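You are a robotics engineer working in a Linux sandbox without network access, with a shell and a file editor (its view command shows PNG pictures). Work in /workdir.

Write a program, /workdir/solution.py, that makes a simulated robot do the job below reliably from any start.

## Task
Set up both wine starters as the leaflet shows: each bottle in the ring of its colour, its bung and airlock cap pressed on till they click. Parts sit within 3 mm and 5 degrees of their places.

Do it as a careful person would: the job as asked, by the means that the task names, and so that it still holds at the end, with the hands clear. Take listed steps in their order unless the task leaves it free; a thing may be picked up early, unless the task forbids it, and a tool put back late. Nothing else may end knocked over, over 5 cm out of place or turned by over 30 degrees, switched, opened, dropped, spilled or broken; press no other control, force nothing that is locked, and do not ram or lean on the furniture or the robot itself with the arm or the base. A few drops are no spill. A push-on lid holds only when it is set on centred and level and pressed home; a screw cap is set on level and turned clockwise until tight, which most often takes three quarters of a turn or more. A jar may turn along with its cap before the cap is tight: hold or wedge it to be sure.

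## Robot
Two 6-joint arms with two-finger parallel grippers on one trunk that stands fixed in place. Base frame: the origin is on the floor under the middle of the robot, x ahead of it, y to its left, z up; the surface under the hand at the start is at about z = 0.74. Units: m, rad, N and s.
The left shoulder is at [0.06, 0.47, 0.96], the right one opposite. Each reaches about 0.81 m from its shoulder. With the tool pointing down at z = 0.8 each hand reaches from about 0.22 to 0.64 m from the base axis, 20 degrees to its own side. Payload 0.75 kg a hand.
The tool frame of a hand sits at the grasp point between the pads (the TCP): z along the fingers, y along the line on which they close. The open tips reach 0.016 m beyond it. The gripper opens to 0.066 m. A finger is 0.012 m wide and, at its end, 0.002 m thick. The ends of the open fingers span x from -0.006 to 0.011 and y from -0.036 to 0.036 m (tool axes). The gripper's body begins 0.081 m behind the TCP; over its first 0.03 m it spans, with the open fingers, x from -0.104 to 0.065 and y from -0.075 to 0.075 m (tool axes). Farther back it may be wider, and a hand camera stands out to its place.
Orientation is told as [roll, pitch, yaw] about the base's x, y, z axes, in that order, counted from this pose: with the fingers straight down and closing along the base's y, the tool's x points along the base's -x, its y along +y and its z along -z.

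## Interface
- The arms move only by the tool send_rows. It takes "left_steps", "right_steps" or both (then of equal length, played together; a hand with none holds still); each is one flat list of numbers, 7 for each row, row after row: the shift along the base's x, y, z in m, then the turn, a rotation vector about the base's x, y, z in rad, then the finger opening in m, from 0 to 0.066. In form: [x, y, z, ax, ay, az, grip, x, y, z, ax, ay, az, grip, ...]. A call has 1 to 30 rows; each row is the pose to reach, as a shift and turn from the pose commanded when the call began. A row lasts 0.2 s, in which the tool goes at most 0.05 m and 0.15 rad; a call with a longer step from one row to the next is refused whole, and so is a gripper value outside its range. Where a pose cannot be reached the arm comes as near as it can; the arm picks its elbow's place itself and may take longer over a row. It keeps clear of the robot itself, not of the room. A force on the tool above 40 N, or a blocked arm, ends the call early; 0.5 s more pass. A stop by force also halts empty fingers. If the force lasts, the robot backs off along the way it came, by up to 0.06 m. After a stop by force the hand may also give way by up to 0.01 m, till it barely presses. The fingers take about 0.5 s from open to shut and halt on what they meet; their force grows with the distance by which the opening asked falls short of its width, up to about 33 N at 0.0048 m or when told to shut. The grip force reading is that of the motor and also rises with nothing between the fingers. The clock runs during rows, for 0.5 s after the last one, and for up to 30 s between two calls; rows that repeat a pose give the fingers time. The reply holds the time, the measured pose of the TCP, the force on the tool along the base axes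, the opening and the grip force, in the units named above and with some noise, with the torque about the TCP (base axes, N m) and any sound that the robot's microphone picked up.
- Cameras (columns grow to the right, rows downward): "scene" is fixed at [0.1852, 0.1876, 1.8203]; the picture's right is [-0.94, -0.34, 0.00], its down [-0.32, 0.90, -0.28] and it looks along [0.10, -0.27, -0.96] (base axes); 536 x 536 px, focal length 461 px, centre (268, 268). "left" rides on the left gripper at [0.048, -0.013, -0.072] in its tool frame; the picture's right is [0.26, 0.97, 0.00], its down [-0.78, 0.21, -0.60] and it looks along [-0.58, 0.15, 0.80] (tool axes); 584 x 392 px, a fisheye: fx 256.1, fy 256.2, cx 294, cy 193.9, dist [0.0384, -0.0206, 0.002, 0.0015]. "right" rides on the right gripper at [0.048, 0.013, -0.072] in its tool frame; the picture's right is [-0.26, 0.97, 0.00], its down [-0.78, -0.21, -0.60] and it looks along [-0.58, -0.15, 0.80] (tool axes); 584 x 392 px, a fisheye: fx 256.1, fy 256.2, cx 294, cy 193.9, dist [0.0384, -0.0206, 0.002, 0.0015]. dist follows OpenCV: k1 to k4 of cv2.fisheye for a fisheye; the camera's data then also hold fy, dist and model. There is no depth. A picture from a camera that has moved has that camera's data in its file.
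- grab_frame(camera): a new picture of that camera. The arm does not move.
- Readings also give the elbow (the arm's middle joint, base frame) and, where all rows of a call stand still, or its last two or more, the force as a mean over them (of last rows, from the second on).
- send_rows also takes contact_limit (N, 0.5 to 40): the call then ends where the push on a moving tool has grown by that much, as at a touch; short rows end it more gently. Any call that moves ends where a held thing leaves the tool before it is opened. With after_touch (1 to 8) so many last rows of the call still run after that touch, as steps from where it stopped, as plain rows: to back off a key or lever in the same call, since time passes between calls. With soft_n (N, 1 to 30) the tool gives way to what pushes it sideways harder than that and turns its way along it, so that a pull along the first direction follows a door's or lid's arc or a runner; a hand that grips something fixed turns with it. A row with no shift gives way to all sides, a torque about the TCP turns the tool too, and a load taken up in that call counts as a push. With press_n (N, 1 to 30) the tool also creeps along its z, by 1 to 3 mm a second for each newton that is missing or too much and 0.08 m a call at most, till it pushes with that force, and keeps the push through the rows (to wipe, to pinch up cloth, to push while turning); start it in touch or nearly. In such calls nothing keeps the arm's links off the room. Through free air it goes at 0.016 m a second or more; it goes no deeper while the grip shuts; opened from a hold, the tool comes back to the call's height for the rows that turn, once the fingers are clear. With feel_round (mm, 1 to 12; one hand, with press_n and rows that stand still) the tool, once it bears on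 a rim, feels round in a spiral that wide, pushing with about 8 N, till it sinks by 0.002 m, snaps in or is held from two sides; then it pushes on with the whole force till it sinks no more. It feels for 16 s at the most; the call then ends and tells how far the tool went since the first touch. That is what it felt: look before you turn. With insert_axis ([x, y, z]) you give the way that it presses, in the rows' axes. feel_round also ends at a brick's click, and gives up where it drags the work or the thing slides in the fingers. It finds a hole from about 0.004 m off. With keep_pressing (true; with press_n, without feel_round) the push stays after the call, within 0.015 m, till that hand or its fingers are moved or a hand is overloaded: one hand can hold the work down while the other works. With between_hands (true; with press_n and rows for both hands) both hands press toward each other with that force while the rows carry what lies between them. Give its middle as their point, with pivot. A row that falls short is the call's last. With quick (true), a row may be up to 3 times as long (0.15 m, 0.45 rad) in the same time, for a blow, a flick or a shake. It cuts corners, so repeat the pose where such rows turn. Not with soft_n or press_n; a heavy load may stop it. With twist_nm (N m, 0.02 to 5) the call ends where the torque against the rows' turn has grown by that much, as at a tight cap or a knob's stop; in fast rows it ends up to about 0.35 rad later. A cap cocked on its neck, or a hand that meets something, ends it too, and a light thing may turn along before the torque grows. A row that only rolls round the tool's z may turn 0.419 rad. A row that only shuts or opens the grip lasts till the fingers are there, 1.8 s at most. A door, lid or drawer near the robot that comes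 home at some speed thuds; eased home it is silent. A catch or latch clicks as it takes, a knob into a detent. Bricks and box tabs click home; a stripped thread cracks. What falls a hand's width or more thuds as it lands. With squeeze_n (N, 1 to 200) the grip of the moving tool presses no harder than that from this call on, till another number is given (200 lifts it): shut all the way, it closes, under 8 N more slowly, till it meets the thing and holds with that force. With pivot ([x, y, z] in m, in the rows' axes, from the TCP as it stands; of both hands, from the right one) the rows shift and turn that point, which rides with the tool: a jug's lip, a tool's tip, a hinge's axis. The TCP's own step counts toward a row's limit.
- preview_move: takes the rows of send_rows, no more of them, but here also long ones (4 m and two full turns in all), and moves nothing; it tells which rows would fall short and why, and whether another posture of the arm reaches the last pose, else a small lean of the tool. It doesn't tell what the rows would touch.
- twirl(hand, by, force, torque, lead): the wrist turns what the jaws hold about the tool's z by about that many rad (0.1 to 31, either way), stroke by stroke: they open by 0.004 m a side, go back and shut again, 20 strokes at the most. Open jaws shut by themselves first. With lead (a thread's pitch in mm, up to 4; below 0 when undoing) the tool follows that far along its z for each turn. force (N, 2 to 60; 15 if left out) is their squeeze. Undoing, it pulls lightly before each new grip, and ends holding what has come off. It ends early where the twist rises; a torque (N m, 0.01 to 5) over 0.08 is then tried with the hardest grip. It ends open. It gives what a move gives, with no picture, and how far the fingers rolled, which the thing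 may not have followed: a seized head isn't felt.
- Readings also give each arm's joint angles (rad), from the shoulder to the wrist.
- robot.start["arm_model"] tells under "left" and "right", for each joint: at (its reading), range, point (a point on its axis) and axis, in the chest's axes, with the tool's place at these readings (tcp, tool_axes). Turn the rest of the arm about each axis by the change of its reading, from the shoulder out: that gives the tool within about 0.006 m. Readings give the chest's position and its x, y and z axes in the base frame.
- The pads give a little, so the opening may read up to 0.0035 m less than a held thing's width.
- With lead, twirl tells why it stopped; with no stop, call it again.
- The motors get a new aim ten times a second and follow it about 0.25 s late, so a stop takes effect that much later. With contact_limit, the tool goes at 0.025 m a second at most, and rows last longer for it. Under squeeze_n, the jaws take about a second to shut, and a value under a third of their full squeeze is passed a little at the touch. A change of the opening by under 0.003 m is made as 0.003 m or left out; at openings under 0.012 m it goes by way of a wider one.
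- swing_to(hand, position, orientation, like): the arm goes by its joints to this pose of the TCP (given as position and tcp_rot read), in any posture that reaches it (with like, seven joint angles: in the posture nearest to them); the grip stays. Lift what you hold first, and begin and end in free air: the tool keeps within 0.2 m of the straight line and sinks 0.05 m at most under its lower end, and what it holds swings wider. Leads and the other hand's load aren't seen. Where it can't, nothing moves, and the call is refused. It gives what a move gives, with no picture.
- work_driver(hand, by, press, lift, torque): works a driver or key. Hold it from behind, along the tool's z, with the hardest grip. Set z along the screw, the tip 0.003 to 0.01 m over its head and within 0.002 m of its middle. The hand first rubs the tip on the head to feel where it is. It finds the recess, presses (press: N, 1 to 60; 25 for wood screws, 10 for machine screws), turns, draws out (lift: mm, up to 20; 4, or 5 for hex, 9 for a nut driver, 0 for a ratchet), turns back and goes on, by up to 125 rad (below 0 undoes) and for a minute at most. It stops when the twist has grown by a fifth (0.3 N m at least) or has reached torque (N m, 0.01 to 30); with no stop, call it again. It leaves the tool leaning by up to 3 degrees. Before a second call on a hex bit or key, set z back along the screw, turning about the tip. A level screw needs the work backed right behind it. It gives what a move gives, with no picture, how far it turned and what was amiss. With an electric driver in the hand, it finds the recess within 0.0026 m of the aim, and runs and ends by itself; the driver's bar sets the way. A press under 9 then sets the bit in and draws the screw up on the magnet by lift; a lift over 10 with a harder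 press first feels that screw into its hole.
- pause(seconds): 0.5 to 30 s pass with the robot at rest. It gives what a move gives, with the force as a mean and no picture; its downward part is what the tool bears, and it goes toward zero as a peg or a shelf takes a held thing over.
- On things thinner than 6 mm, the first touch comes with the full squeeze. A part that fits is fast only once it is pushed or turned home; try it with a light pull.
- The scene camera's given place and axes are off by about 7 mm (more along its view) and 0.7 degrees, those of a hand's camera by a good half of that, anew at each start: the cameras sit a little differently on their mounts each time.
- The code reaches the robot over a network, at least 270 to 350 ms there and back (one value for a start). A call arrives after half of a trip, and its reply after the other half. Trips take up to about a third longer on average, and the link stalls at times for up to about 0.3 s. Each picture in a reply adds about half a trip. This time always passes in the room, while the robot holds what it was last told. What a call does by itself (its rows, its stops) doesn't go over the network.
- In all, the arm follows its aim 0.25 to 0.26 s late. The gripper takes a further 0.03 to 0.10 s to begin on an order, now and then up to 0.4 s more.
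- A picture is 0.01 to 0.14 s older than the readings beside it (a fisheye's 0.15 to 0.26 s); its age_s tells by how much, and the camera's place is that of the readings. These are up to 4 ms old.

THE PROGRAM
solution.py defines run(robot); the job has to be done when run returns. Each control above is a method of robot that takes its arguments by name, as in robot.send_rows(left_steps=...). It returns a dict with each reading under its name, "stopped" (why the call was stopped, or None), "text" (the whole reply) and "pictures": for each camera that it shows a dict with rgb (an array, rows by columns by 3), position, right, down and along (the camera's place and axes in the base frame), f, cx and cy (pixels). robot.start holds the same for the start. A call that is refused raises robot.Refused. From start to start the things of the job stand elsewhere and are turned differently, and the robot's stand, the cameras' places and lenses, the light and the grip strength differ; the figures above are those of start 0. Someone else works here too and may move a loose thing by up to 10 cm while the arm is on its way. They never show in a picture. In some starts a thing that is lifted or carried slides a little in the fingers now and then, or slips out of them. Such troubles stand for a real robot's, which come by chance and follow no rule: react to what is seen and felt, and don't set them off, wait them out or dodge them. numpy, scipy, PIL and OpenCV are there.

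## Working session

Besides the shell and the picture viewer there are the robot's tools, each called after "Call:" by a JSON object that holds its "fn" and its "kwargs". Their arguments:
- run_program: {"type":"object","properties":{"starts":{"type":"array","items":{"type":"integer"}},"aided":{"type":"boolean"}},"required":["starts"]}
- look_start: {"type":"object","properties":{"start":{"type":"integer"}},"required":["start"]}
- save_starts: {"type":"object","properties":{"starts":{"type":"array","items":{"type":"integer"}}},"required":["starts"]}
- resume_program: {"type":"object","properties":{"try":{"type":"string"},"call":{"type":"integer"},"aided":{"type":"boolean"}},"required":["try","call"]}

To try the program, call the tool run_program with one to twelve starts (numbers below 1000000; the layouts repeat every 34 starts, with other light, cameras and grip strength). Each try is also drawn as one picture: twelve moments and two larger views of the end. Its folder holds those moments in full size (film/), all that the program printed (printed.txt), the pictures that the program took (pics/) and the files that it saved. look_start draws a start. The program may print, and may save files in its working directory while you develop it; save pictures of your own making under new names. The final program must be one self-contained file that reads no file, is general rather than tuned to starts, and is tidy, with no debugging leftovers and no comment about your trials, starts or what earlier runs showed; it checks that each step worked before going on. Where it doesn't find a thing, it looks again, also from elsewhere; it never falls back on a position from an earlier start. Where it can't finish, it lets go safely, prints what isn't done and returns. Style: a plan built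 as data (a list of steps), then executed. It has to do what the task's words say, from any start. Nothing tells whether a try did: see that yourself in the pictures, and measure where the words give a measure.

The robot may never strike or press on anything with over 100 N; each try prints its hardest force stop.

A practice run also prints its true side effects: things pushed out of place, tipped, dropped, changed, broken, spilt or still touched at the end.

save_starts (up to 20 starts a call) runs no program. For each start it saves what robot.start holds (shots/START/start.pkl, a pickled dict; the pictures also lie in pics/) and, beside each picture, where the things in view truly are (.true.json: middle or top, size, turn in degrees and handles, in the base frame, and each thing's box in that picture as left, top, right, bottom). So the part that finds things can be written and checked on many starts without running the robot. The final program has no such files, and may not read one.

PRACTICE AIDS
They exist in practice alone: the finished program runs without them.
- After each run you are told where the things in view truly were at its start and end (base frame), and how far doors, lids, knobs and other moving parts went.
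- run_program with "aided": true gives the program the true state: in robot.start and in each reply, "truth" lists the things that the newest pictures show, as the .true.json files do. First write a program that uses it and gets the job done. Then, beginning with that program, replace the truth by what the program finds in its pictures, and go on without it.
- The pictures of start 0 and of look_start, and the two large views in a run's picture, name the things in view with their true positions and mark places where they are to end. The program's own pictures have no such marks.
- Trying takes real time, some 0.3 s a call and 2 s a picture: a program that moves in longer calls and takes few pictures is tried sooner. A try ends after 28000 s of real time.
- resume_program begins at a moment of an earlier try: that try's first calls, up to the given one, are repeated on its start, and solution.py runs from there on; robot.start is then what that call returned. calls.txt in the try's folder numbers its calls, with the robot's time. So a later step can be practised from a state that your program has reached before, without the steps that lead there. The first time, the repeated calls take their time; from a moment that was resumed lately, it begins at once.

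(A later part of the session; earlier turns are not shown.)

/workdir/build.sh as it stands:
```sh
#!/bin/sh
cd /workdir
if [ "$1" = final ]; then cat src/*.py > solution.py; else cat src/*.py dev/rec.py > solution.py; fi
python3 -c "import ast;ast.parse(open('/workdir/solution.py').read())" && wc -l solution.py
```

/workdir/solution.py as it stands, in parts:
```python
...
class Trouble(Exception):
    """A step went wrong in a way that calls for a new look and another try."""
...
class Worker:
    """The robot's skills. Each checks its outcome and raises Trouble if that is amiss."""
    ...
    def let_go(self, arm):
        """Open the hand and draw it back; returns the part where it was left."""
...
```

```bash
cd /workdir && cat src/60_skills.py
```

```text
# ---------------------------------------------------------------- seating a part

HARDEST = 35  # the force reading at which pressing ends
GENTLY = 6  # the rows for a step that may end in a touch; a jolt would shift the bell
DRIFT = np.array([0.55, 0, 0]) * MM  # how far ahead of the fingers a part lands that is let fall


def in_hand(tool, swing):
    """The freedom of a part between the pads: it may slide along them and swing about the grip."""
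    return freedom([2.5 * MM, 0.7 * MM, 2.5 * MM], [1 * DEG, swing, 1 * DEG], tool @ PAD, tool.R)


def carrying(arm, planned, target):
    """The pose near a planned one in which the tool has its part at a target."""
    part = planned @ arm.held.pose
    return Pose(target.p, turn_onto(part.axis, target.axis) @ part.R) @ arm.held.pose.inverse()


class Lowering:
    """A hand lowers its part to a target on the table."""

    def __init__(self, hold, target):
        self.arm, self.planned, self.target = hold.arm, hold.tool, target
        self.robot, self.name = self.arm.robot, self.arm.held.name
        self.fitting, self.clicks = FITTINGS[self.name], self.robot.clicks

    @property
    def foot(self):
        return self.arm.held.pose.p

    def position(self):
        """Where the part's foot is, counted from its target."""
        return self.arm.pose() @ self.foot - self.target.p

    def goal(self, height):
        """The tool pose that has the part's foot at a height."""
        return carrying(self.arm, self.planned, self.target.shifted(height * UP))

    def press(self, end, limit):
        """Go down toward a height, pushing harder at each stall, till a click or a limit of force."""
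        arm, bias = self.arm, self.arm.bias
        force, height = 0, self.position()[2]
        while force <= limit and self.robot.clicks == self.clicks and norm(arm.force) < HARDEST:
            arm.payload = self.fitting.weight - force
            arm.step(self.goal(max(height - 4 * MM, end)), self.foot, GENTLY)
            force += 3 * (self.position()[2] > height - 1 * MM)
            height = min(height, self.position()[2])
        arm.bias = bias


class Seating(Lowering):
    """One hand puts its part on a seat while the other hand's camera watches from the side."""

    def __init__(self, hold, stack, world):
        super().__init__(hold, None)
        self.seat, self.world = top_of(stack), world
        self.column = stack[1:] or stack[:1]  # the things that stand as one under the part
        self.doubt = np.eye(3) * (5 * MM) ** 2  # the covariance of the seat's place, counted from the hand
        self.offset = Pose(np.zeros(3))  # what the watching camera's reckoned pose is off by

    def position(self):
        """Where the part's foot is in the frame of the seat."""
        return self.seat.pose.inverse() @ (self.arm.pose() @ self.foot)

    def goal(self, height):
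        return carrying(self.arm, self.planned, self.seat.pose @ Pose(height * UP))

    def across(self, view):
        """Two directions across a view's line of sight to the seat."""
        return turn_onto(UP, self.seat.pose @ (self.seat.height * UP) - view.pose.p)[:, :2]

    def crosswise(self, view):
        """Those shifts of the seat that a view can tell, and the doubt that it leaves."""
        across = self.across(view)
        shifts = self.doubt @ across @ np.linalg.inv(np.linalg.cholesky(across.T @ self.doubt @ across)).T
        return shifting(shifts), self.doubt - shifts @ shifts.T + np.eye(3) * (1.2 * MM) ** 2

    def sight_column(self, view, others):
        """Move the column to where a view shows it, if it does so."""
        shifts, doubt = self.crosswise(view)
        shift = search(self.column, shifts, [view], others)
        move(self.column, shift)
        if max(showing(thing, [view], others) for thing in self.column) > 0.8:
            self.doubt = doubt
        else:
            move(self.column, -shift)

    def measure(self, spread, looseness=1.0):
        """Fit the part, the column and the watching camera, which may be off by a spread,
        to a picture from each hand. The looseness is the part's share of its freedom in the grip."""
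        views = own, side = self.robot.look(self.arm, self.robot.other(self.arm))
        tool, seat, column, reckoned = self.arm.pose(), self.seat, self.column, side.pose
        side.pose = reckoned @ self.offset
        part, loose = self.arm.carried, looseness * in_hand(tool, self.fitting.swing)
        others = [*self.world.things, part]
        move([part], search([part], loose, [own], inertia=0.12))
        self.sight_column(own, others)
        move([side], -search(column, freedom([1.3 * spread] * 3), [side], others))
        shifts, self.doubt = self.crosswise(side)
        move([side, *column], -search([part], shifts, [side], others))
        sway = [shifting(1.5 * MM * self.across(view)) for view in views if outlines(column, [view], others)]
        fit([([part], 0.4 * loose), (column, np.hstack([*sway, on_seat(seat, 0, 0.4 * DEG)])),
             ([side], freedom([spread] * 3, [0.3 * DEG] * 3, part.middle))], views, others)
        shown = showing(part, views, others), showing(part, [side], others) / looseness, showing(seat, [side], others)
        if min(shown) < 0.5:
            raise Miss(f"the {self.name} and the {seat.name} do not show as they should")
        self.offset, self.arm.held.pose = reckoned.inverse() @ side.pose, tool.inverse() @ part.pose

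    def enter(self):
        """Bring the foot past the rim; where it lands on the rim, lift it and aim again."""
        arm, rim, play = self.arm, self.fitting.rim, self.fitting.play
        self.measure(5 * MM)
        arm.glide(self.goal(rim + 13 * MM), 0.25)
        self.measure(2 * MM)
        for _ in range(3):
            arm.settle(self.goal(rim + 4 * MM), self.foot, 1.5 * play)
            self.measure(1.5 * MM)
            arm.settle(self.goal(rim + 3 * MM), self.foot, play)
            bias = arm.bias
            if self.sink():
                return
            arm.bias = bias
            arm.glide(self.goal(rim + 7 * MM), 0.2)
        raise Miss(f"the {self.name} does not go into the {self.seat.name}")

    def sink(self):
        """Go down in small steps and tell whether the foot got past the rim without stalling on it."""
        rim, stalls = self.fitting.rim, 0
        for _ in range(8):
            height = self.position()[2]
            if height < rim - 3 * MM or stalls == 3:
                break
            self.arm.step(self.goal(min(height, rim + 3 * MM) - 3.5 * MM), self.foot, GENTLY)
            stalls += height - 0.8 * MM < self.position()[2] < rim + 1.5 * MM
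        return self.position()[2] < rim - 3 * MM

    def release(self):
        """The tool pose from which a part is let fall into its seat: plumb over its place,
        however the seat leans, and with the fingertips just over the rim."""
        fitting, held = self.fitting, self.arm.held
        place = Thing(self.name, home_pose(self.name, self.seat)).middle
        rise = fitting.drop + fitting.grip - (held.pose.inverse() @ PAD)[2] - held.height / 2
        return carrying(self.arm, self.planned, Pose(place + rise * UP - DRIFT))

    def finish(self):
        """Press the part home, or bring its top over the middle of the place that it drops onto."""
        fitting, held = self.fitting, self.arm.held
        if fitting.drop:
            self.arm.glide(self.release().shifted(3 * MM * UP), 0.15)
            self.measure(1 * MM, 0.2)
            self.arm.settle(self.release(), held.pose @ (held.height * UP), fitting.play, 16)
        else:
            if fitting.clicks:
                self.arm.grip(0)
            self.press(fitting.home, fitting.force)

    def retreat(self):
        """Lift the part clear of the seat again."""
        arm, fitting = self.arm, self.fitting
        arm.payload = fitting.weight
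        arm.glide(arm.pose().shifted(max(fitting.home + fitting.drop + LIFT - self.position()[2], 0) * UP), 0.25)

    def inspect(self, part):
        """Whether a part that was let go shows at home on its seat."""
        views = own, side = self.robot.look(self.arm, self.robot.other(self.arm))
        side.pose, part.pose = side.pose @ self.offset, home_pose(self.name, self.seat)
        others, shifts = self.world.things, freedom([2 * MM] * 3)
        for view in views:
            move([view], -search([*self.column, part], shifts, [view], others))
        fit([([part], on_seat(part, 1.5 * MM, 2 * DEG)), (self.column, on_seat(self.seat, 1.5 * MM, 0.4 * DEG)),
             ([own], freedom([2 * MM] * 3, [0.3 * DEG] * 3, part.middle))], views, others)
        return showing(part, views, others) > 0.6 and at_home(part, self.seat)


# ---------------------------------------------------------------- skills

# Stations of the left hand as x, y, z, twist and pitch; those of the right hand are mirrored.
PARK = (0.26, 0.47, 1.1, 0, 0)
TOUR = ((0.22, 0.31, 1.06, 1.0, -0.12), (0.20, -0.05, 1.06, 0.95, 0.22), (0.37, 0.24, 1.06, 0.6, 0.08),
        (0.45, 0.20, 1.06, 1.05, -0.28), (0.48, 0.19, 1.06, -0.26, 0.02), (0.41, 0.28, 1.06, -0.8, -0.38),
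        (0.49, 0.40, 1.06, -1.2, -0.37))
AWKWARD = 3.5  # the cost from which a part is rather set down and taken anew


def station(arm, x, y, z, twist, pitch):
    side = np.sign(arm.shoulder[1])
    place = np.array([x, side * y, z])
    return arm.solve(Pose(place, tool_axes(arm.heading(place) + side * twist, pitch)))


class Worker:
    """The robot's skills. Each checks its outcome and raises Trouble if that is amiss."""

    def __init__(self, controls):
        self.robot, self.world = Robot(controls), World()
        self.arms, self.random = self.robot.arms, np.random.default_rng(0)
        self.variety = 0.0  # how much looks and holds differ from the usual ones, up to 1

    def whim(self):
        return self.variety * self.random.uniform(0, 1.5)

    def travel(self, arm, goal):
        if goal is None:
            raise Trouble(f"the {arm.side} arm does not reach")
        if np.abs(goal - arm.q).max() > 0.03:
            for leg in route(arm, goal, [*self.world.obstacles(), Limb(self.robot.other(arm))]):
                arm.follow(leg, 0.6 if arm.held else 1.0)

    def park(self, arm):
        self.travel(arm, station(arm, *PARK))

    def rise(self):
        """Lift both hands from any posture by the shoulder, then swing them aside."""
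        for arm in self.arms:
            path = [arm.q]
            while arm.pose(path[-1]).p[2] < 1.06 and len(path) < 90:
                path.append(path[-1] + [0, -0.02, 0, 0, 0.02 * (path[-1][4] < 2), 0])
            arm.follow(path)
        for arm in sorted(self.arms, key=lambda arm: norm(arm.pose().p - arm.pose(station(arm, *PARK)).p)):
            arm.swing(station(arm, *PARK))

    def withdraw(self):
        """Empty both hands safely and take them clear of the table."""
        for arm in sorted(self.arms, key=lambda arm: arm.held is not None):
            arm.payload = arm.held and FITTINGS[arm.held.name].weight or 0.0
            if arm.held:
                self.put_away(arm)
            elif clearances(arm, [arm.q], arm.gap, self.world.things)[0] < ROOM:
                self.back_off(arm)
            try:
                self.park(arm)
            except Trouble:
                if not any(each.held for each in self.arms):
                    self.rise()

    def tour(self, variety):
        """Pictures of the table from both hands, from stations that vary by so much."""
        views = []
        for arm in self.arms:
            arm.grip(OPEN)
            for values in (*TOUR, PARK):
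                change = variety * self.random.uniform(-1, 1, 5) * [0.03, 0.04, 0, 0.3, 0.1] * (values != PARK)
                q = station(arm, *(values + change))
                if q is not None:
                    arm.follow(np.linspace(arm.q, q, 20)[1:])
                    views += self.robot.look(arm)
        return views

    def survey(self):
        """Take stock with empty hands; look again from elsewhere if something is missing."""
        first = self.world.board is None
        self.rise() if first else self.withdraw()
        views = self.tour(self.variety)
        if first:
            calibrate(self.arms, views)
        world = self.world.take_stock(views)
        if any(map(world.missing, FITTINGS)):
            world = self.world.take_stock(views + self.tour(1))
        self.world = world

    def find_again(self, arm, part, spread):
        """Correct the pose of a loose part by a look from close by; returns that view."""
        views, motions = self.robot.look(arm), np.hstack([on_table(part, spread), freedom([0, 0, spread / 2])])
        if locate(part, motions, views, self.world.things) < 0.75:
            raise Trouble(f"the {part.name} is not where it was")
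        return views[0]

    def grips(self, arm):
        return abs(arm.gap - FITTINGS[arm.held.name].width) < 6 * MM

    def finds_in_hand(self, arm):
        """Whether the part shows in the hand. Notes how it sits there, for it may have slid or swung."""
        name, views = arm.held.name, self.robot.look(arm)
        if not self.grips(arm):
            return False
        tool, swing = arm.pose(), FITTINGS[name].swing
        usual, room = tool @ arm.held.pose, Thing(name, None).height - (arm.held.pose.inverse() @ PAD)[2]
        shown, part = identify(name, [usual], lambda _: in_hand(tool, swing), views, ())
        if shown < 1.1:
            swing = swing if shown > 0.8 else Fitting.swing
            others = [usual.shifted(-slide * usual.axis).turned(turn(angle * tool.R[:, 1]), tool @ PAD)
                      for angle in (0, 4 * swing, -4 * swing) for slide in np.arange(0, room + 5 * MM, 8 * MM)]
            better, moved = identify(name, others, lambda _: 2.5 * in_hand(tool, swing), views, ())
            shown, part = (better, moved) if better > shown + 0.2 or shown < 0.8 else (shown, part)
        if shown > 0.8:
            arm.held.pose = tool.inverse() @ part.pose
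        return shown > 0.8

    def check_hold(self, arm):
        if not self.finds_in_hand(arm):
            raise Trouble(f"the {arm.held.name} is not in the hand as it should be")

    def reach_for(self, hold, part):
        """Bring the open hand before a part and tell whether that lies the way round it was thought to."""
        arm = hold.arm
        self.park(self.robot.other(arm))
        self.travel(arm, arm.solve(backed(hold.tool)))
        arm.grip(hold.opening)
        grasp = part.pose.inverse() @ hold.tool
        self.find_again(arm, part, 6 * MM)
        arm.glide(backed(part.pose @ grasp, BACK_OFF / 2), 0.3)
        if wrong_way_round(part, self.find_again(arm, part, 3 * MM)):
            part.pose = part.end_for_end()
            self.back_off(arm)
            return False
        hold.tool = part.pose @ grasp
        return True

    def grasp(self, hold, part, squeeze):
        """Close in on the part before the hand, look once more and take hold of it."""
        arm, grasp = hold.arm, part.pose.inverse() @ hold.tool
        arm.glide(backed(hold.tool, 4 * MM), 0.3)
        self.find_again(arm, part, 2 * MM)
        arm.settle(part.pose @ grasp, PAD, FITTINGS[part.name].play)
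        for force in sorted({LIGHT_GRIP, squeeze}):
            arm.grip(0, force)
        held = arm.pose().inverse() @ part.pose
        arm.held = Thing(part.name, held.shifted([0, -(held @ ((grasp @ PAD)[2] * UP))[1], 0]))
        self.world.loose.remove(part)
        self.check_hold(arm)

    def pick(self, hold, part):
        arm, fitting = hold.arm, FITTINGS[part.name]
        self.grasp(hold, part, fitting.squeeze)
        arm.payload, self.robot.clicks = fitting.weight, 0
        arm.glide(arm.pose().shifted(LIFT * UP), 0.25)
        self.check_hold(arm)

    def stand_up(self, hold, bottle):
        """Raise a lying bottle by its neck in a light grip, so that it swings upright, and set it down."""
        arm, fitting = hold.arm, FITTINGS[bottle.name]
        self.grasp(hold, bottle, 16)
        path = raised(arm, arm.q, TABLE + fitting.grip + LIFT)
        if path is None:
            raise Trouble(f"the {bottle.name} cannot be raised")
        arm.payload = fitting.weight
        arm.follow(path, 0.25)
        arm.grip(0, fitting.squeeze)
        tool = arm.pose()
        lying, hinge = tool @ arm.held.pose, tool.R[:, 1]
        hanging = unit(UP - hinge[2] * hinge) + 0.15 * lying.axis
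        arm.held.pose = tool.inverse() @ lying.turned(turn_onto(lying.axis, hanging), tool @ PAD)
        self.put_away(arm)

    def back_off(self, arm):
        """Draw the hand back along its fingers, as far as the arm allows."""
        paths = (arm.line(arm.pose(), backed(arm.pose(), share * BACK_OFF)) for share in (1, 0.6, 0.3))
        arm.follow(next(filter(None, paths), [arm.q]), 0.3)

    def let_go(self, arm):
        """Open the hand and draw it back; returns the part where it was left."""
        part = arm.carried
        if arm.payload:
            arm.bear(0)
        arm.held = None
        self.world.loose.append(part)
        arm.grip(opening_for(part.name))
        self.back_off(arm)
        return part

    def set_down(self, hold, target):
        """Lower the held part till the table bears it, and let go."""
        arm, lowering = hold.arm, Lowering(hold, target)
        self.travel(arm, arm.solve(lowering.goal(LIFT)))
        arm.glide(lowering.goal(7 * MM), 0.25)
        arm.settle(lowering.goal(4 * MM), lowering.foot, 1 * MM)
        lowering.press(-4 * MM, 0 if not lowering.fitting.weight else 3)
        self.let_go(arm)

    def put_away(self, arm):
        """Empty a hand: let go of what is borne already, set anything else down on a free place."""
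        self.finds_in_hand(arm)
        part = arm.carried
        borne = (part.pose @ part.surface)[:, 2].min() < TABLE + 8 * MM
        if borne or not self.grips(arm) or any(entered(part, stack) for stack in self.world.stacks.values()):
            self.let_go(arm)
            return
        handy = arm.shoulder + 0.45 * unit(level(part.pose.p - arm.shoulder))
        places = sorted(self.world.free_places(), key=lambda place: norm(place - handy) + 0.1 * self.whim())
        for target in itertools.chain(map(Pose, places), *(resting_poses(part.name, place) for place in places[:60])):
            hold = best_hold(arm, part.name, target, arm.held.pose.inverse(), self.world.obstacles(), self.whim)
            if hold:
                self.set_down(hold, target)
                return
        raise Trouble(f"there is no place for the {part.name}")

    def watch(self, hold, seat, tried=()):
        """Bring the free hand to where it sees the top of a seat across the other hand's view.
        Returns its line of sight, which differs from those tried before."""
        arm, helper, furniture = hold.arm, self.robot.other(hold.arm), self.world.furniture
        point = seat.pose @ ((seat.height + (30 if arm.held.name in BANDS else 5) * MM) * UP)
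        tools = (hold.tool, hold.tool.shifted(LIFT * UP), backed(hold.tool))
        busy = Limb(arm, arm.q, *(q for q in map(arm.solve, tools) if q is not None))
        hiding = [thing for thing in self.world.things if norm(level(thing.pose.p - point)) > 0.02]
        looks = looks_across(helper, point, point - (hold.tool @ arm.mount).p, furniture, tried)
        self.travel(helper, outlook(helper, point, looks, [*self.world.obstacles(), busy], hiding + furniture, self.whim))
        return point - (helper.pose() @ helper.mount).p

    def peek(self, airlock):
        """Look down into an airlock and tell whether a bell hides its red floor."""
        mouth = airlock.pose @ (airlock.height * UP)
        arm, seen = min(self.arms, key=lambda arm: norm(arm.shoulder - mouth)), replace(airlock)
        self.park(self.robot.other(arm))
        self.travel(arm, outlook(arm, mouth, looks_down(arm, mouth), self.world.obstacles(), (), self.whim))
        arm.grip(OPEN)
        view, = self.robot.look(arm)
        if locate(seen, freedom([3 * MM] * 3), [view], ()) < 0.8:
            raise Trouble("the airlock does not show from above")
        return bell_shows(seen, view)

    def seat(self, arm, stack, tried=()):
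        """Put the held part on top of a stack; after a miss, try again and watch from elsewhere."""
        name, seat = arm.held.name, top_of(stack)
        target = home_pose(name, seat).shifted(FITTINGS[name].drop * UP)
        obstacles = self.world.obstacles(*stack[-2:])
        hold = best_hold(arm, name, target, arm.held.pose.inverse(), obstacles, self.whim, 0.4)
        if hold is None:
            raise Trouble(f"the {name} cannot be seated as it is held")
        self.travel(arm, arm.solve(hold.tool.shifted(LIFT * UP)))
        sight = self.watch(hold, seat, tried)
        self.check_hold(arm)
        seating = Seating(hold, stack, self.world)
        try:
            seating.enter()
            seating.finish()
            pressed = FITTINGS[name].force and not self.robot.clicks
            if pressed and not (self.finds_in_hand(arm) and entered(arm.carried, stack)):
                raise Miss(f"the {name} has moved in the hand and not gone in")
        except Miss:
            seating.retreat()
            if len(tried) == 2:
                raise
            self.seat(arm, stack, (*tried, sight))
        else:
            self.conclude(seating, stack)

    def reseat(self, part, stack):
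        """Take a part that rests in its seat once more and press it home."""
        obstacles = self.world.obstacles(part, *stack[-2:])
        choice = best_move(self.arms, part, part.pose, (obstacles, obstacles), True, self.whim)
        if choice is None:
            raise Trouble(f"the {part.name} cannot be reached")
        if self.reach_for(choice.pick, part):
            self.grasp(choice.pick, part, FITTINGS[part.name].squeeze)
            self.watch(choice.pick, top_of(stack))
            seating = Seating(choice.pick, stack, self.world)
            seating.measure(3 * MM)
            seating.finish()
            self.conclude(seating, stack)

    def conclude(self, seating, stack):
        """Let go of a part in its seat and check that it stays at home."""
        part, seat = self.let_go(seating.arm), seating.seat
        if not (self.peek(seat) if part.name == "bell" else seating.inspect(part)):
            raise Trouble(f"the {part.name} does not sit right on the {seat.name}")
        if not self.is_fast(part):
            raise Trouble(f"the {part.name} has not clicked")
        self.accept(part, stack)
        self.park(self.robot.other(seating.arm))

    def is_fast(self, part):
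        """Whether a click was heard since a part was picked up, if it is one that needs it."""
        return self.robot.clicks > 0 or not FITTINGS[part.name].clicks

    def accept(self, part, stack):
        part.pose, self.robot.clicks = home_pose(part.name, top_of(stack)), 0
        self.world.loose = [thing for thing in self.world.loose if thing is not part]
        stack.append(part)

    def choose(self, name, stack):
        """The move that takes a loose part to a stack or, failing a good one, nearer to it."""
        target = home_pose(name, top_of(stack)).shifted(FITTINGS[name].drop * UP)
        side = np.sign(2 * stack[0].pose.p[1] - sum(each[0].pose.p[1] for each in self.world.stacks.values()))
        parts = sorted((part for part in self.world.loose if part.name == name), key=lambda part: -side * part.pose.p[1])
        options = []
        for rank, part in enumerate(parts):
            obstacles = self.world.obstacles(part), self.world.obstacles(part, *stack[-2:])
            fallen = name in BANDS and part.lies
            direct = best_move(self.arms, part, None if fallen else target, obstacles, not fallen, self.whim)
            options += [(direct.cost + 2 * rank, direct)] if direct else []
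            if fallen or min((cost for cost, _ in options), default=np.inf) < AWKWARD:
                break
            options += [(cost + 2 * rank, first) for cost, first in itertools.islice(self.relays(part, target, obstacles), 10)]
        if not options:
            raise Trouble(f"no {name} is in sight and in reach")
        return min(options, key=lambda option: option[0])[1]

    def relays(self, part, target, obstacles):
        """Moves that set a part down between the hands or near by, with the cost of taking it on to
        a target. It is set upright if one grip can do that, and else laid about level on its side.
        Last come the moves after which it will have to be set down once more."""
        free, detours, rise = self.world.free_places(), [], part.pose.axis[2]
        remoteness = np.max([norm(free - arm.shoulder) for arm in self.arms], axis=0)
        places = free[np.r_[remoteness.argsort()[:24], norm(free - part.middle).argsort()[:18:3]]]
        poses = [Pose(place) if rise > -0.5 else Thing(part.name, Pose(place)).end_for_end() for place in places]
        if rise < 0.85:
            poses += [lying_pose(part.name, place, heading, 82) for place in places for heading in np.arange(8) * 45 * DEG]
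        for pose in poses:
            first = best_move(self.arms, part, pose, obstacles[:1] * 2, False, self.whim)
            second = first and best_move(self.arms, Thing(part.name, pose), target, obstacles, True, self.whim)
            if second:
                yield first.cost + second.cost + AWKWARD, first
            elif first:
                detours.append((first.cost + (8 - 2 * pose.axis[2]) * AWKWARD, first))
        yield from sorted(detours, key=lambda detour: detour[0])

    def carry_out(self, move, stack):
        if move.target is None:
            self.stand_up(move.pick, move.part)
            return
        self.pick(move.pick, move.part)
        if move.seats:
            self.seat(move.pick.arm, stack)
        else:
            self.set_down(move.place, move.target)

    def advance(self, name, stack):
        """Do the next thing that brings a part of that name onto a stack."""
        part = next((part for part in self.world.loose if entered(part, stack)), None)
        if name == "bell" and self.variety and self.peek(top_of(stack)):
            part = part or Thing(name, home_pose(name, top_of(stack)))
        if part and at_home(part, top_of(stack)) and self.is_fast(part):
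            self.accept(part, stack)
        elif part:
            self.reseat(part, stack)
        else:
            choice = self.choose(name, stack)
            if self.reach_for(choice.pick, choice.part):
                self.carry_out(choice, stack)
```

```bash
cd /workdir && cat src/70_plan.py && cat src/00_head.py
```

```text
# ---------------------------------------------------------------- the plan

@dataclass(frozen=True)
class Step:
    """A part that is to be seated on what stands in the ring of a colour."""
    part: str
    ring: str

    def done(self, world):
        return any(thing.name == self.part for thing in world.stacks[self.ring])

    def __str__(self):
        return f"{self.part} at the {self.ring} ring"


PLAN = [
    Step("plum bottle", "purple"), Step("apple bottle", "yellow"),
    Step("bung", "purple"), Step("bung", "yellow"),
    Step("airlock", "purple"), Step("airlock", "yellow"),
    Step("bell", "purple"), Step("bell", "yellow"),
    Step("cap", "purple"), Step("cap", "yellow"),
]
TRIES = 12  # for each step


def run(controls):
    worker, tries, sure = Worker(controls), Counter(), False

    def undone():
        return [step for step in PLAN if not step.done(worker.world)]

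    while undone() and tries[undone()[0]] < TRIES:
        step = undone()[0]
        worker.variety = min(tries[step] / 3, 1)
        tries[step] += 1
        try:
            if not sure:
                worker.survey()
                sure = True
            if step == undone()[0]:
                worker.advance(step.part, worker.world.stacks[step.ring])
        except (Trouble, controls.Refused) as trouble:
            print(f"Trouble with the {step}: {trouble}")
            sure = False
    for _ in range(3):
        try:
            worker.withdraw()
            break
        except (Trouble, controls.Refused) as trouble:
            print(f"Trouble in clearing the hands: {trouble}")
    print("Not done: " + "; ".join(map(str, undone())) if undone() else "Both wine starters are set up.")
"""Set up two wine starters: bottle, bung, airlock, bell and cap in each ring of the board.

The hand cameras survey the table and calibrate the arms. Each part is then found by fitting its
outline, gripped, aligned over its seat while the other hand watches, put in and checked.
Lengths are in metres and angles in radians; poses are in the base frame unless said otherwise.
"""
import itertools
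from collections import Counter
from dataclasses import dataclass, field, replace

import cv2
import numpy as np
from scipy import ndimage
from scipy.optimize import least_squares
from scipy.spatial.distance import cdist
from scipy.spatial.transform import Rotation

MM = 0.001
DEG = np.pi / 180
UP = np.array([0.0, 0.0, 1.0])
TABLE, BOARD_TOP = 0.74, 0.754


class Trouble(Exception):
    """A step went wrong in a way that calls for a new look and another try."""


class Overload(Trouble):
    """The robot ended a move because of the force that it read."""


class Miss(Trouble):
    """A part was not brought into its seat; watching from another side may help."""


# ---------------------------------------------------------------- geometry

def norm(v):
    return np.linalg.norm(v, axis=-1)


def unit(v):
    v = np.asarray(v, float)
    return v / (norm(v)[..., None] + 1e-12)


def turn(rotvec):
    return Rotation.from_rotvec(rotvec).as_matrix()


def rotvec(matrix):
    return Rotation.from_matrix(matrix).as_rotvec()


def about_z(angle):
    c, s = np.cos(angle), np.sin(angle)
    return np.array([[c, -s, 0], [s, c, 0], [0, 0, 1]])


def about_y(angle):
    c, s = np.cos(angle), np.sin(angle)
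    return np.array([[c, 0, s], [0, 1, 0], [-s, 0, c]])


def angle_between(a, b):
    return np.arctan2(norm(np.cross(a, b)), np.dot(a, b))


def turn_onto(a, b):
    """The smallest rotation that takes direction a to direction b."""
    side = np.cross(a, b)
    if norm(side) < 1e-9:
        side = np.cross(a, [0.6, 0.8, 0.1])
    return turn(unit(side) * angle_between(a, b))


def bearing(v):
    return np.arctan2(v[1], v[0])


def level(v):
    """The horizontal part of a vector."""
    return v * np.array([1.0, 1.0, 0.0])


def grid(*axes):
    """All combinations of the values, one per row."""
    return np.stack(np.meshgrid(*axes, indexing="ij"), -1).reshape(-1, len(axes))


@dataclass(frozen=True, eq=False)
class Pose:
    """A position and a rotation; the @ operator chains poses or carries points."""
    p: np.ndarray
    R: np.ndarray = field(default_factory=lambda: np.eye(3))

    def __matmul__(self, other):
        if isinstance(other, Pose):
            return Pose(self.p + self.R @ other.p, self.R @ other.R)
        return np.asarray(other) @ self.R.T + self.p

    @property
    def axis(self):
        return self.R[:, 2]

    def inverse(self):
        return Pose(-self.R.T @ self.p, self.R.T)

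    def shifted(self, shift):
        return Pose(self.p + shift, self.R)

    def turned(self, rotation, pivot):
        return Pose(pivot + rotation @ (self.p - pivot), rotation @ self.R)

    def nudged(self, change):
        """Shifted by the first three numbers and turned by the last three, in its own axes."""
        return self @ Pose(np.asarray(change[:3]), turn(change[3:]))
```

```bash
cd /workdir && ./build.sh && cat >> solution.py <<'EOF'

_conclude0, _ONCE = Worker.conclude, Counter()
def _conclude(w, seating, stack):
    key = (seating.name, stack[0].name); _ONCE[key] += 1
    if seating.name == 'bell' and _ONCE[key] == 1:
        w.let_go(seating.arm)
        raise Trouble('bell forgotten on purpose')
    return _conclude0(w, seating, stack)
Worker.conclude = _conclude
EOF
tail -30 dev/rec.py
```

```text
2151 solution.py
    a, b = _true(part), _true(seat)
    return '' if a is None or b is None else f'TRUE {(a - b) * 1e3} err {((part.middle - seat.middle) - (a - b)) * 1e3}'
_wrap(Seating, 'measure', after=lambda r, s, *a, **k: _say('    ', s.name, _true_rel(Thing(s.name, s.arm.pose() @ s.arm.held.pose), s.seat)))
def _red(r, airlock, view):
    bell = Thing('bell', home_pose('bell', airlock)); _say('  peek red', round(float(r), 2), _true_rel(bell, airlock))
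_wrap(_G, 'bell_shows', after=_red)
_SEAT = [None]
for _n in ('enter', 'finish', 'press', 'retreat'):
    _wrap(Lowering if _n == 'press' else Seating, _n, lambda s, *a, _n=_n, **k: (_SEAT.__setitem__(0, s), _say(' ', _n)), lambda r, s, *a, **k: _SEAT.__setitem__(0, None))
def _after_step(r, arm, goal, point, *a):
    s = _SEAT[0]
    if s and s.arm.held: _say('      step', _pos(s), f'load {arm.payload:.0f} fz {arm.force[2]:.0f} gap {arm.gap * 1e3:.1f}')
    else: _say('      step miss', arm.miss(goal, point)[:3] * 1e3)
_wrap(Arm, 'step', after=_after_step)
for _n in ('let_go', 'watch', 'seat', 'set_down', 'withdraw', 'choose', 'rise', 'put_away', 'reseat', 'accept', 'tour', 'stand_up'): _wrap(Worker, _n, lambda *a, _n=_n, **k: _say(' ', _n))
def _pre(w, name, stack):
    if name == 'bell' and PEEK_EMPTY: w.peek(top_of(stack))
PEEK_EMPTY = False
_wrap(Worker, 'advance', _pre); _wrap(Worker, 'conclude')
TRIES = 6
def _home(part, seat):
    m = home_pose(part.name, seat).inverse() @ part.pose
    _say('  home?', part.name, (m @ (part.height / 2 * UP) - part.height / 2 * UP) * 1e3, f'tilt{np.degrees(angle_between(m.axis, UP)):.1f}')
_wrap(_G, 'at_home', _home); _wrap(Seating, 'inspect')
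_wrap(Worker, 'choose', after=lambda r, *a: _say('  move cost', f'{r.cost:.1f}', 'seats' if r.seats else f'RELAY to {r.target.p * 1e3} z{r.target.axis[2]:.1f}' if r.target else 'STAND'))
_run = run
def run(robot):
    try: _run(_Recorder(robot))
    finally:
        _LOG[0]['fits'] = _FITS; _pickle.dump(_LOG, open('log.pkl', 'wb')); _say('end; cpu', round(_time.process_time()))
```

Call:
{"fn": "run_program", "kwargs": {"starts": [124]}}

```text
start 124: the program ran to its end; ended at 1456 s after 797 calls; force stops 0; side effects: none; picture: runs/052_start124/film.png
truly, at the start (base frame, m): bottle board middle [0.386, -0.017, 0.756], turned 142.0 degrees; plum starter bottle middle [0.454, 0.43, 0.819], turned 74.0 degrees; airlock middle [0.251, -0.197, 0.779], turned 67.0 degrees; airlock bell middle [0.403, -0.319, 0.755], turned 89.0 degrees; apple starter bottle middle [0.5, 0.176, 0.819], turned 18.0 degrees; airlock middle [0.387, -0.268, 0.779], turned 170.0 degrees; airlock bell middle [0.571, -0.188, 0.755], turned 8.0 degrees; bored bung middle [0.253, 0.326, 0.754], turned 161.0 degrees; airlock cap middle [0.63, -0.214, 0.746], turned 39.0 degrees; bored bung middle [0.276, 0.199, 0.754], turned -129.0 degrees; airlock cap middle [0.389, -0.196, 0.746], turned -146.0 degrees; drilled block middle [0.485, -0.275, 0.754], turned -90.0 degrees; starters leaflet middle [0.699, 0.105, 0.873], turned -83.0 degrees
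truly, at the end (base frame, m): bottle board middle [0.386, -0.018, 0.756], turned 142.0 degrees; plum starter bottle middle [0.44, -0.065, 0.833], turned -6.0 degrees; airlock middle [0.33, 0.022, 0.94], turned -3.0 degrees; airlock bell middle [0.44, -0.066, 0.951], turned -171.0 degrees; apple starter bottle middle [0.33, 0.021, 0.833], turned -13.0 degrees; airlock middle [0.44, -0.065, 0.94], turned 65.0 degrees; airlock bell middle [0.329, 0.022, 0.951], turned 69.0 degrees; bored bung middle [0.33, 0.022, 0.911], turned -131.0 degrees; airlock cap middle [0.44, -0.066, 0.977], turned 39.0 degrees; bored bung middle [0.44, -0.065, 0.911], turned -9.0 degrees; airlock cap middle [0.33, 0.022, 0.976], turned 104.0 degrees
Trouble with the bell at the purple ring: bell forgotten on purpose
Trouble with the bell at the yellow ring: bell forgotten on purpose
Both wine starters are set up.
```

```bash
cd /workdir && ./build.sh final && cp -r src src_bak12 && tail -5 solution.py && grep -n "pickle\|open(\|_say\|truth" solution.py
```

```text
2042 solution.py
            worker.withdraw()
            break
        except (Trouble, controls.Refused) as trouble:
            print(f"Trouble in clearing the hands: {trouble}")
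    print("Not done: " + "; ".join(map(str, undone())) if undone() else "Both wine starters are set up.")
```

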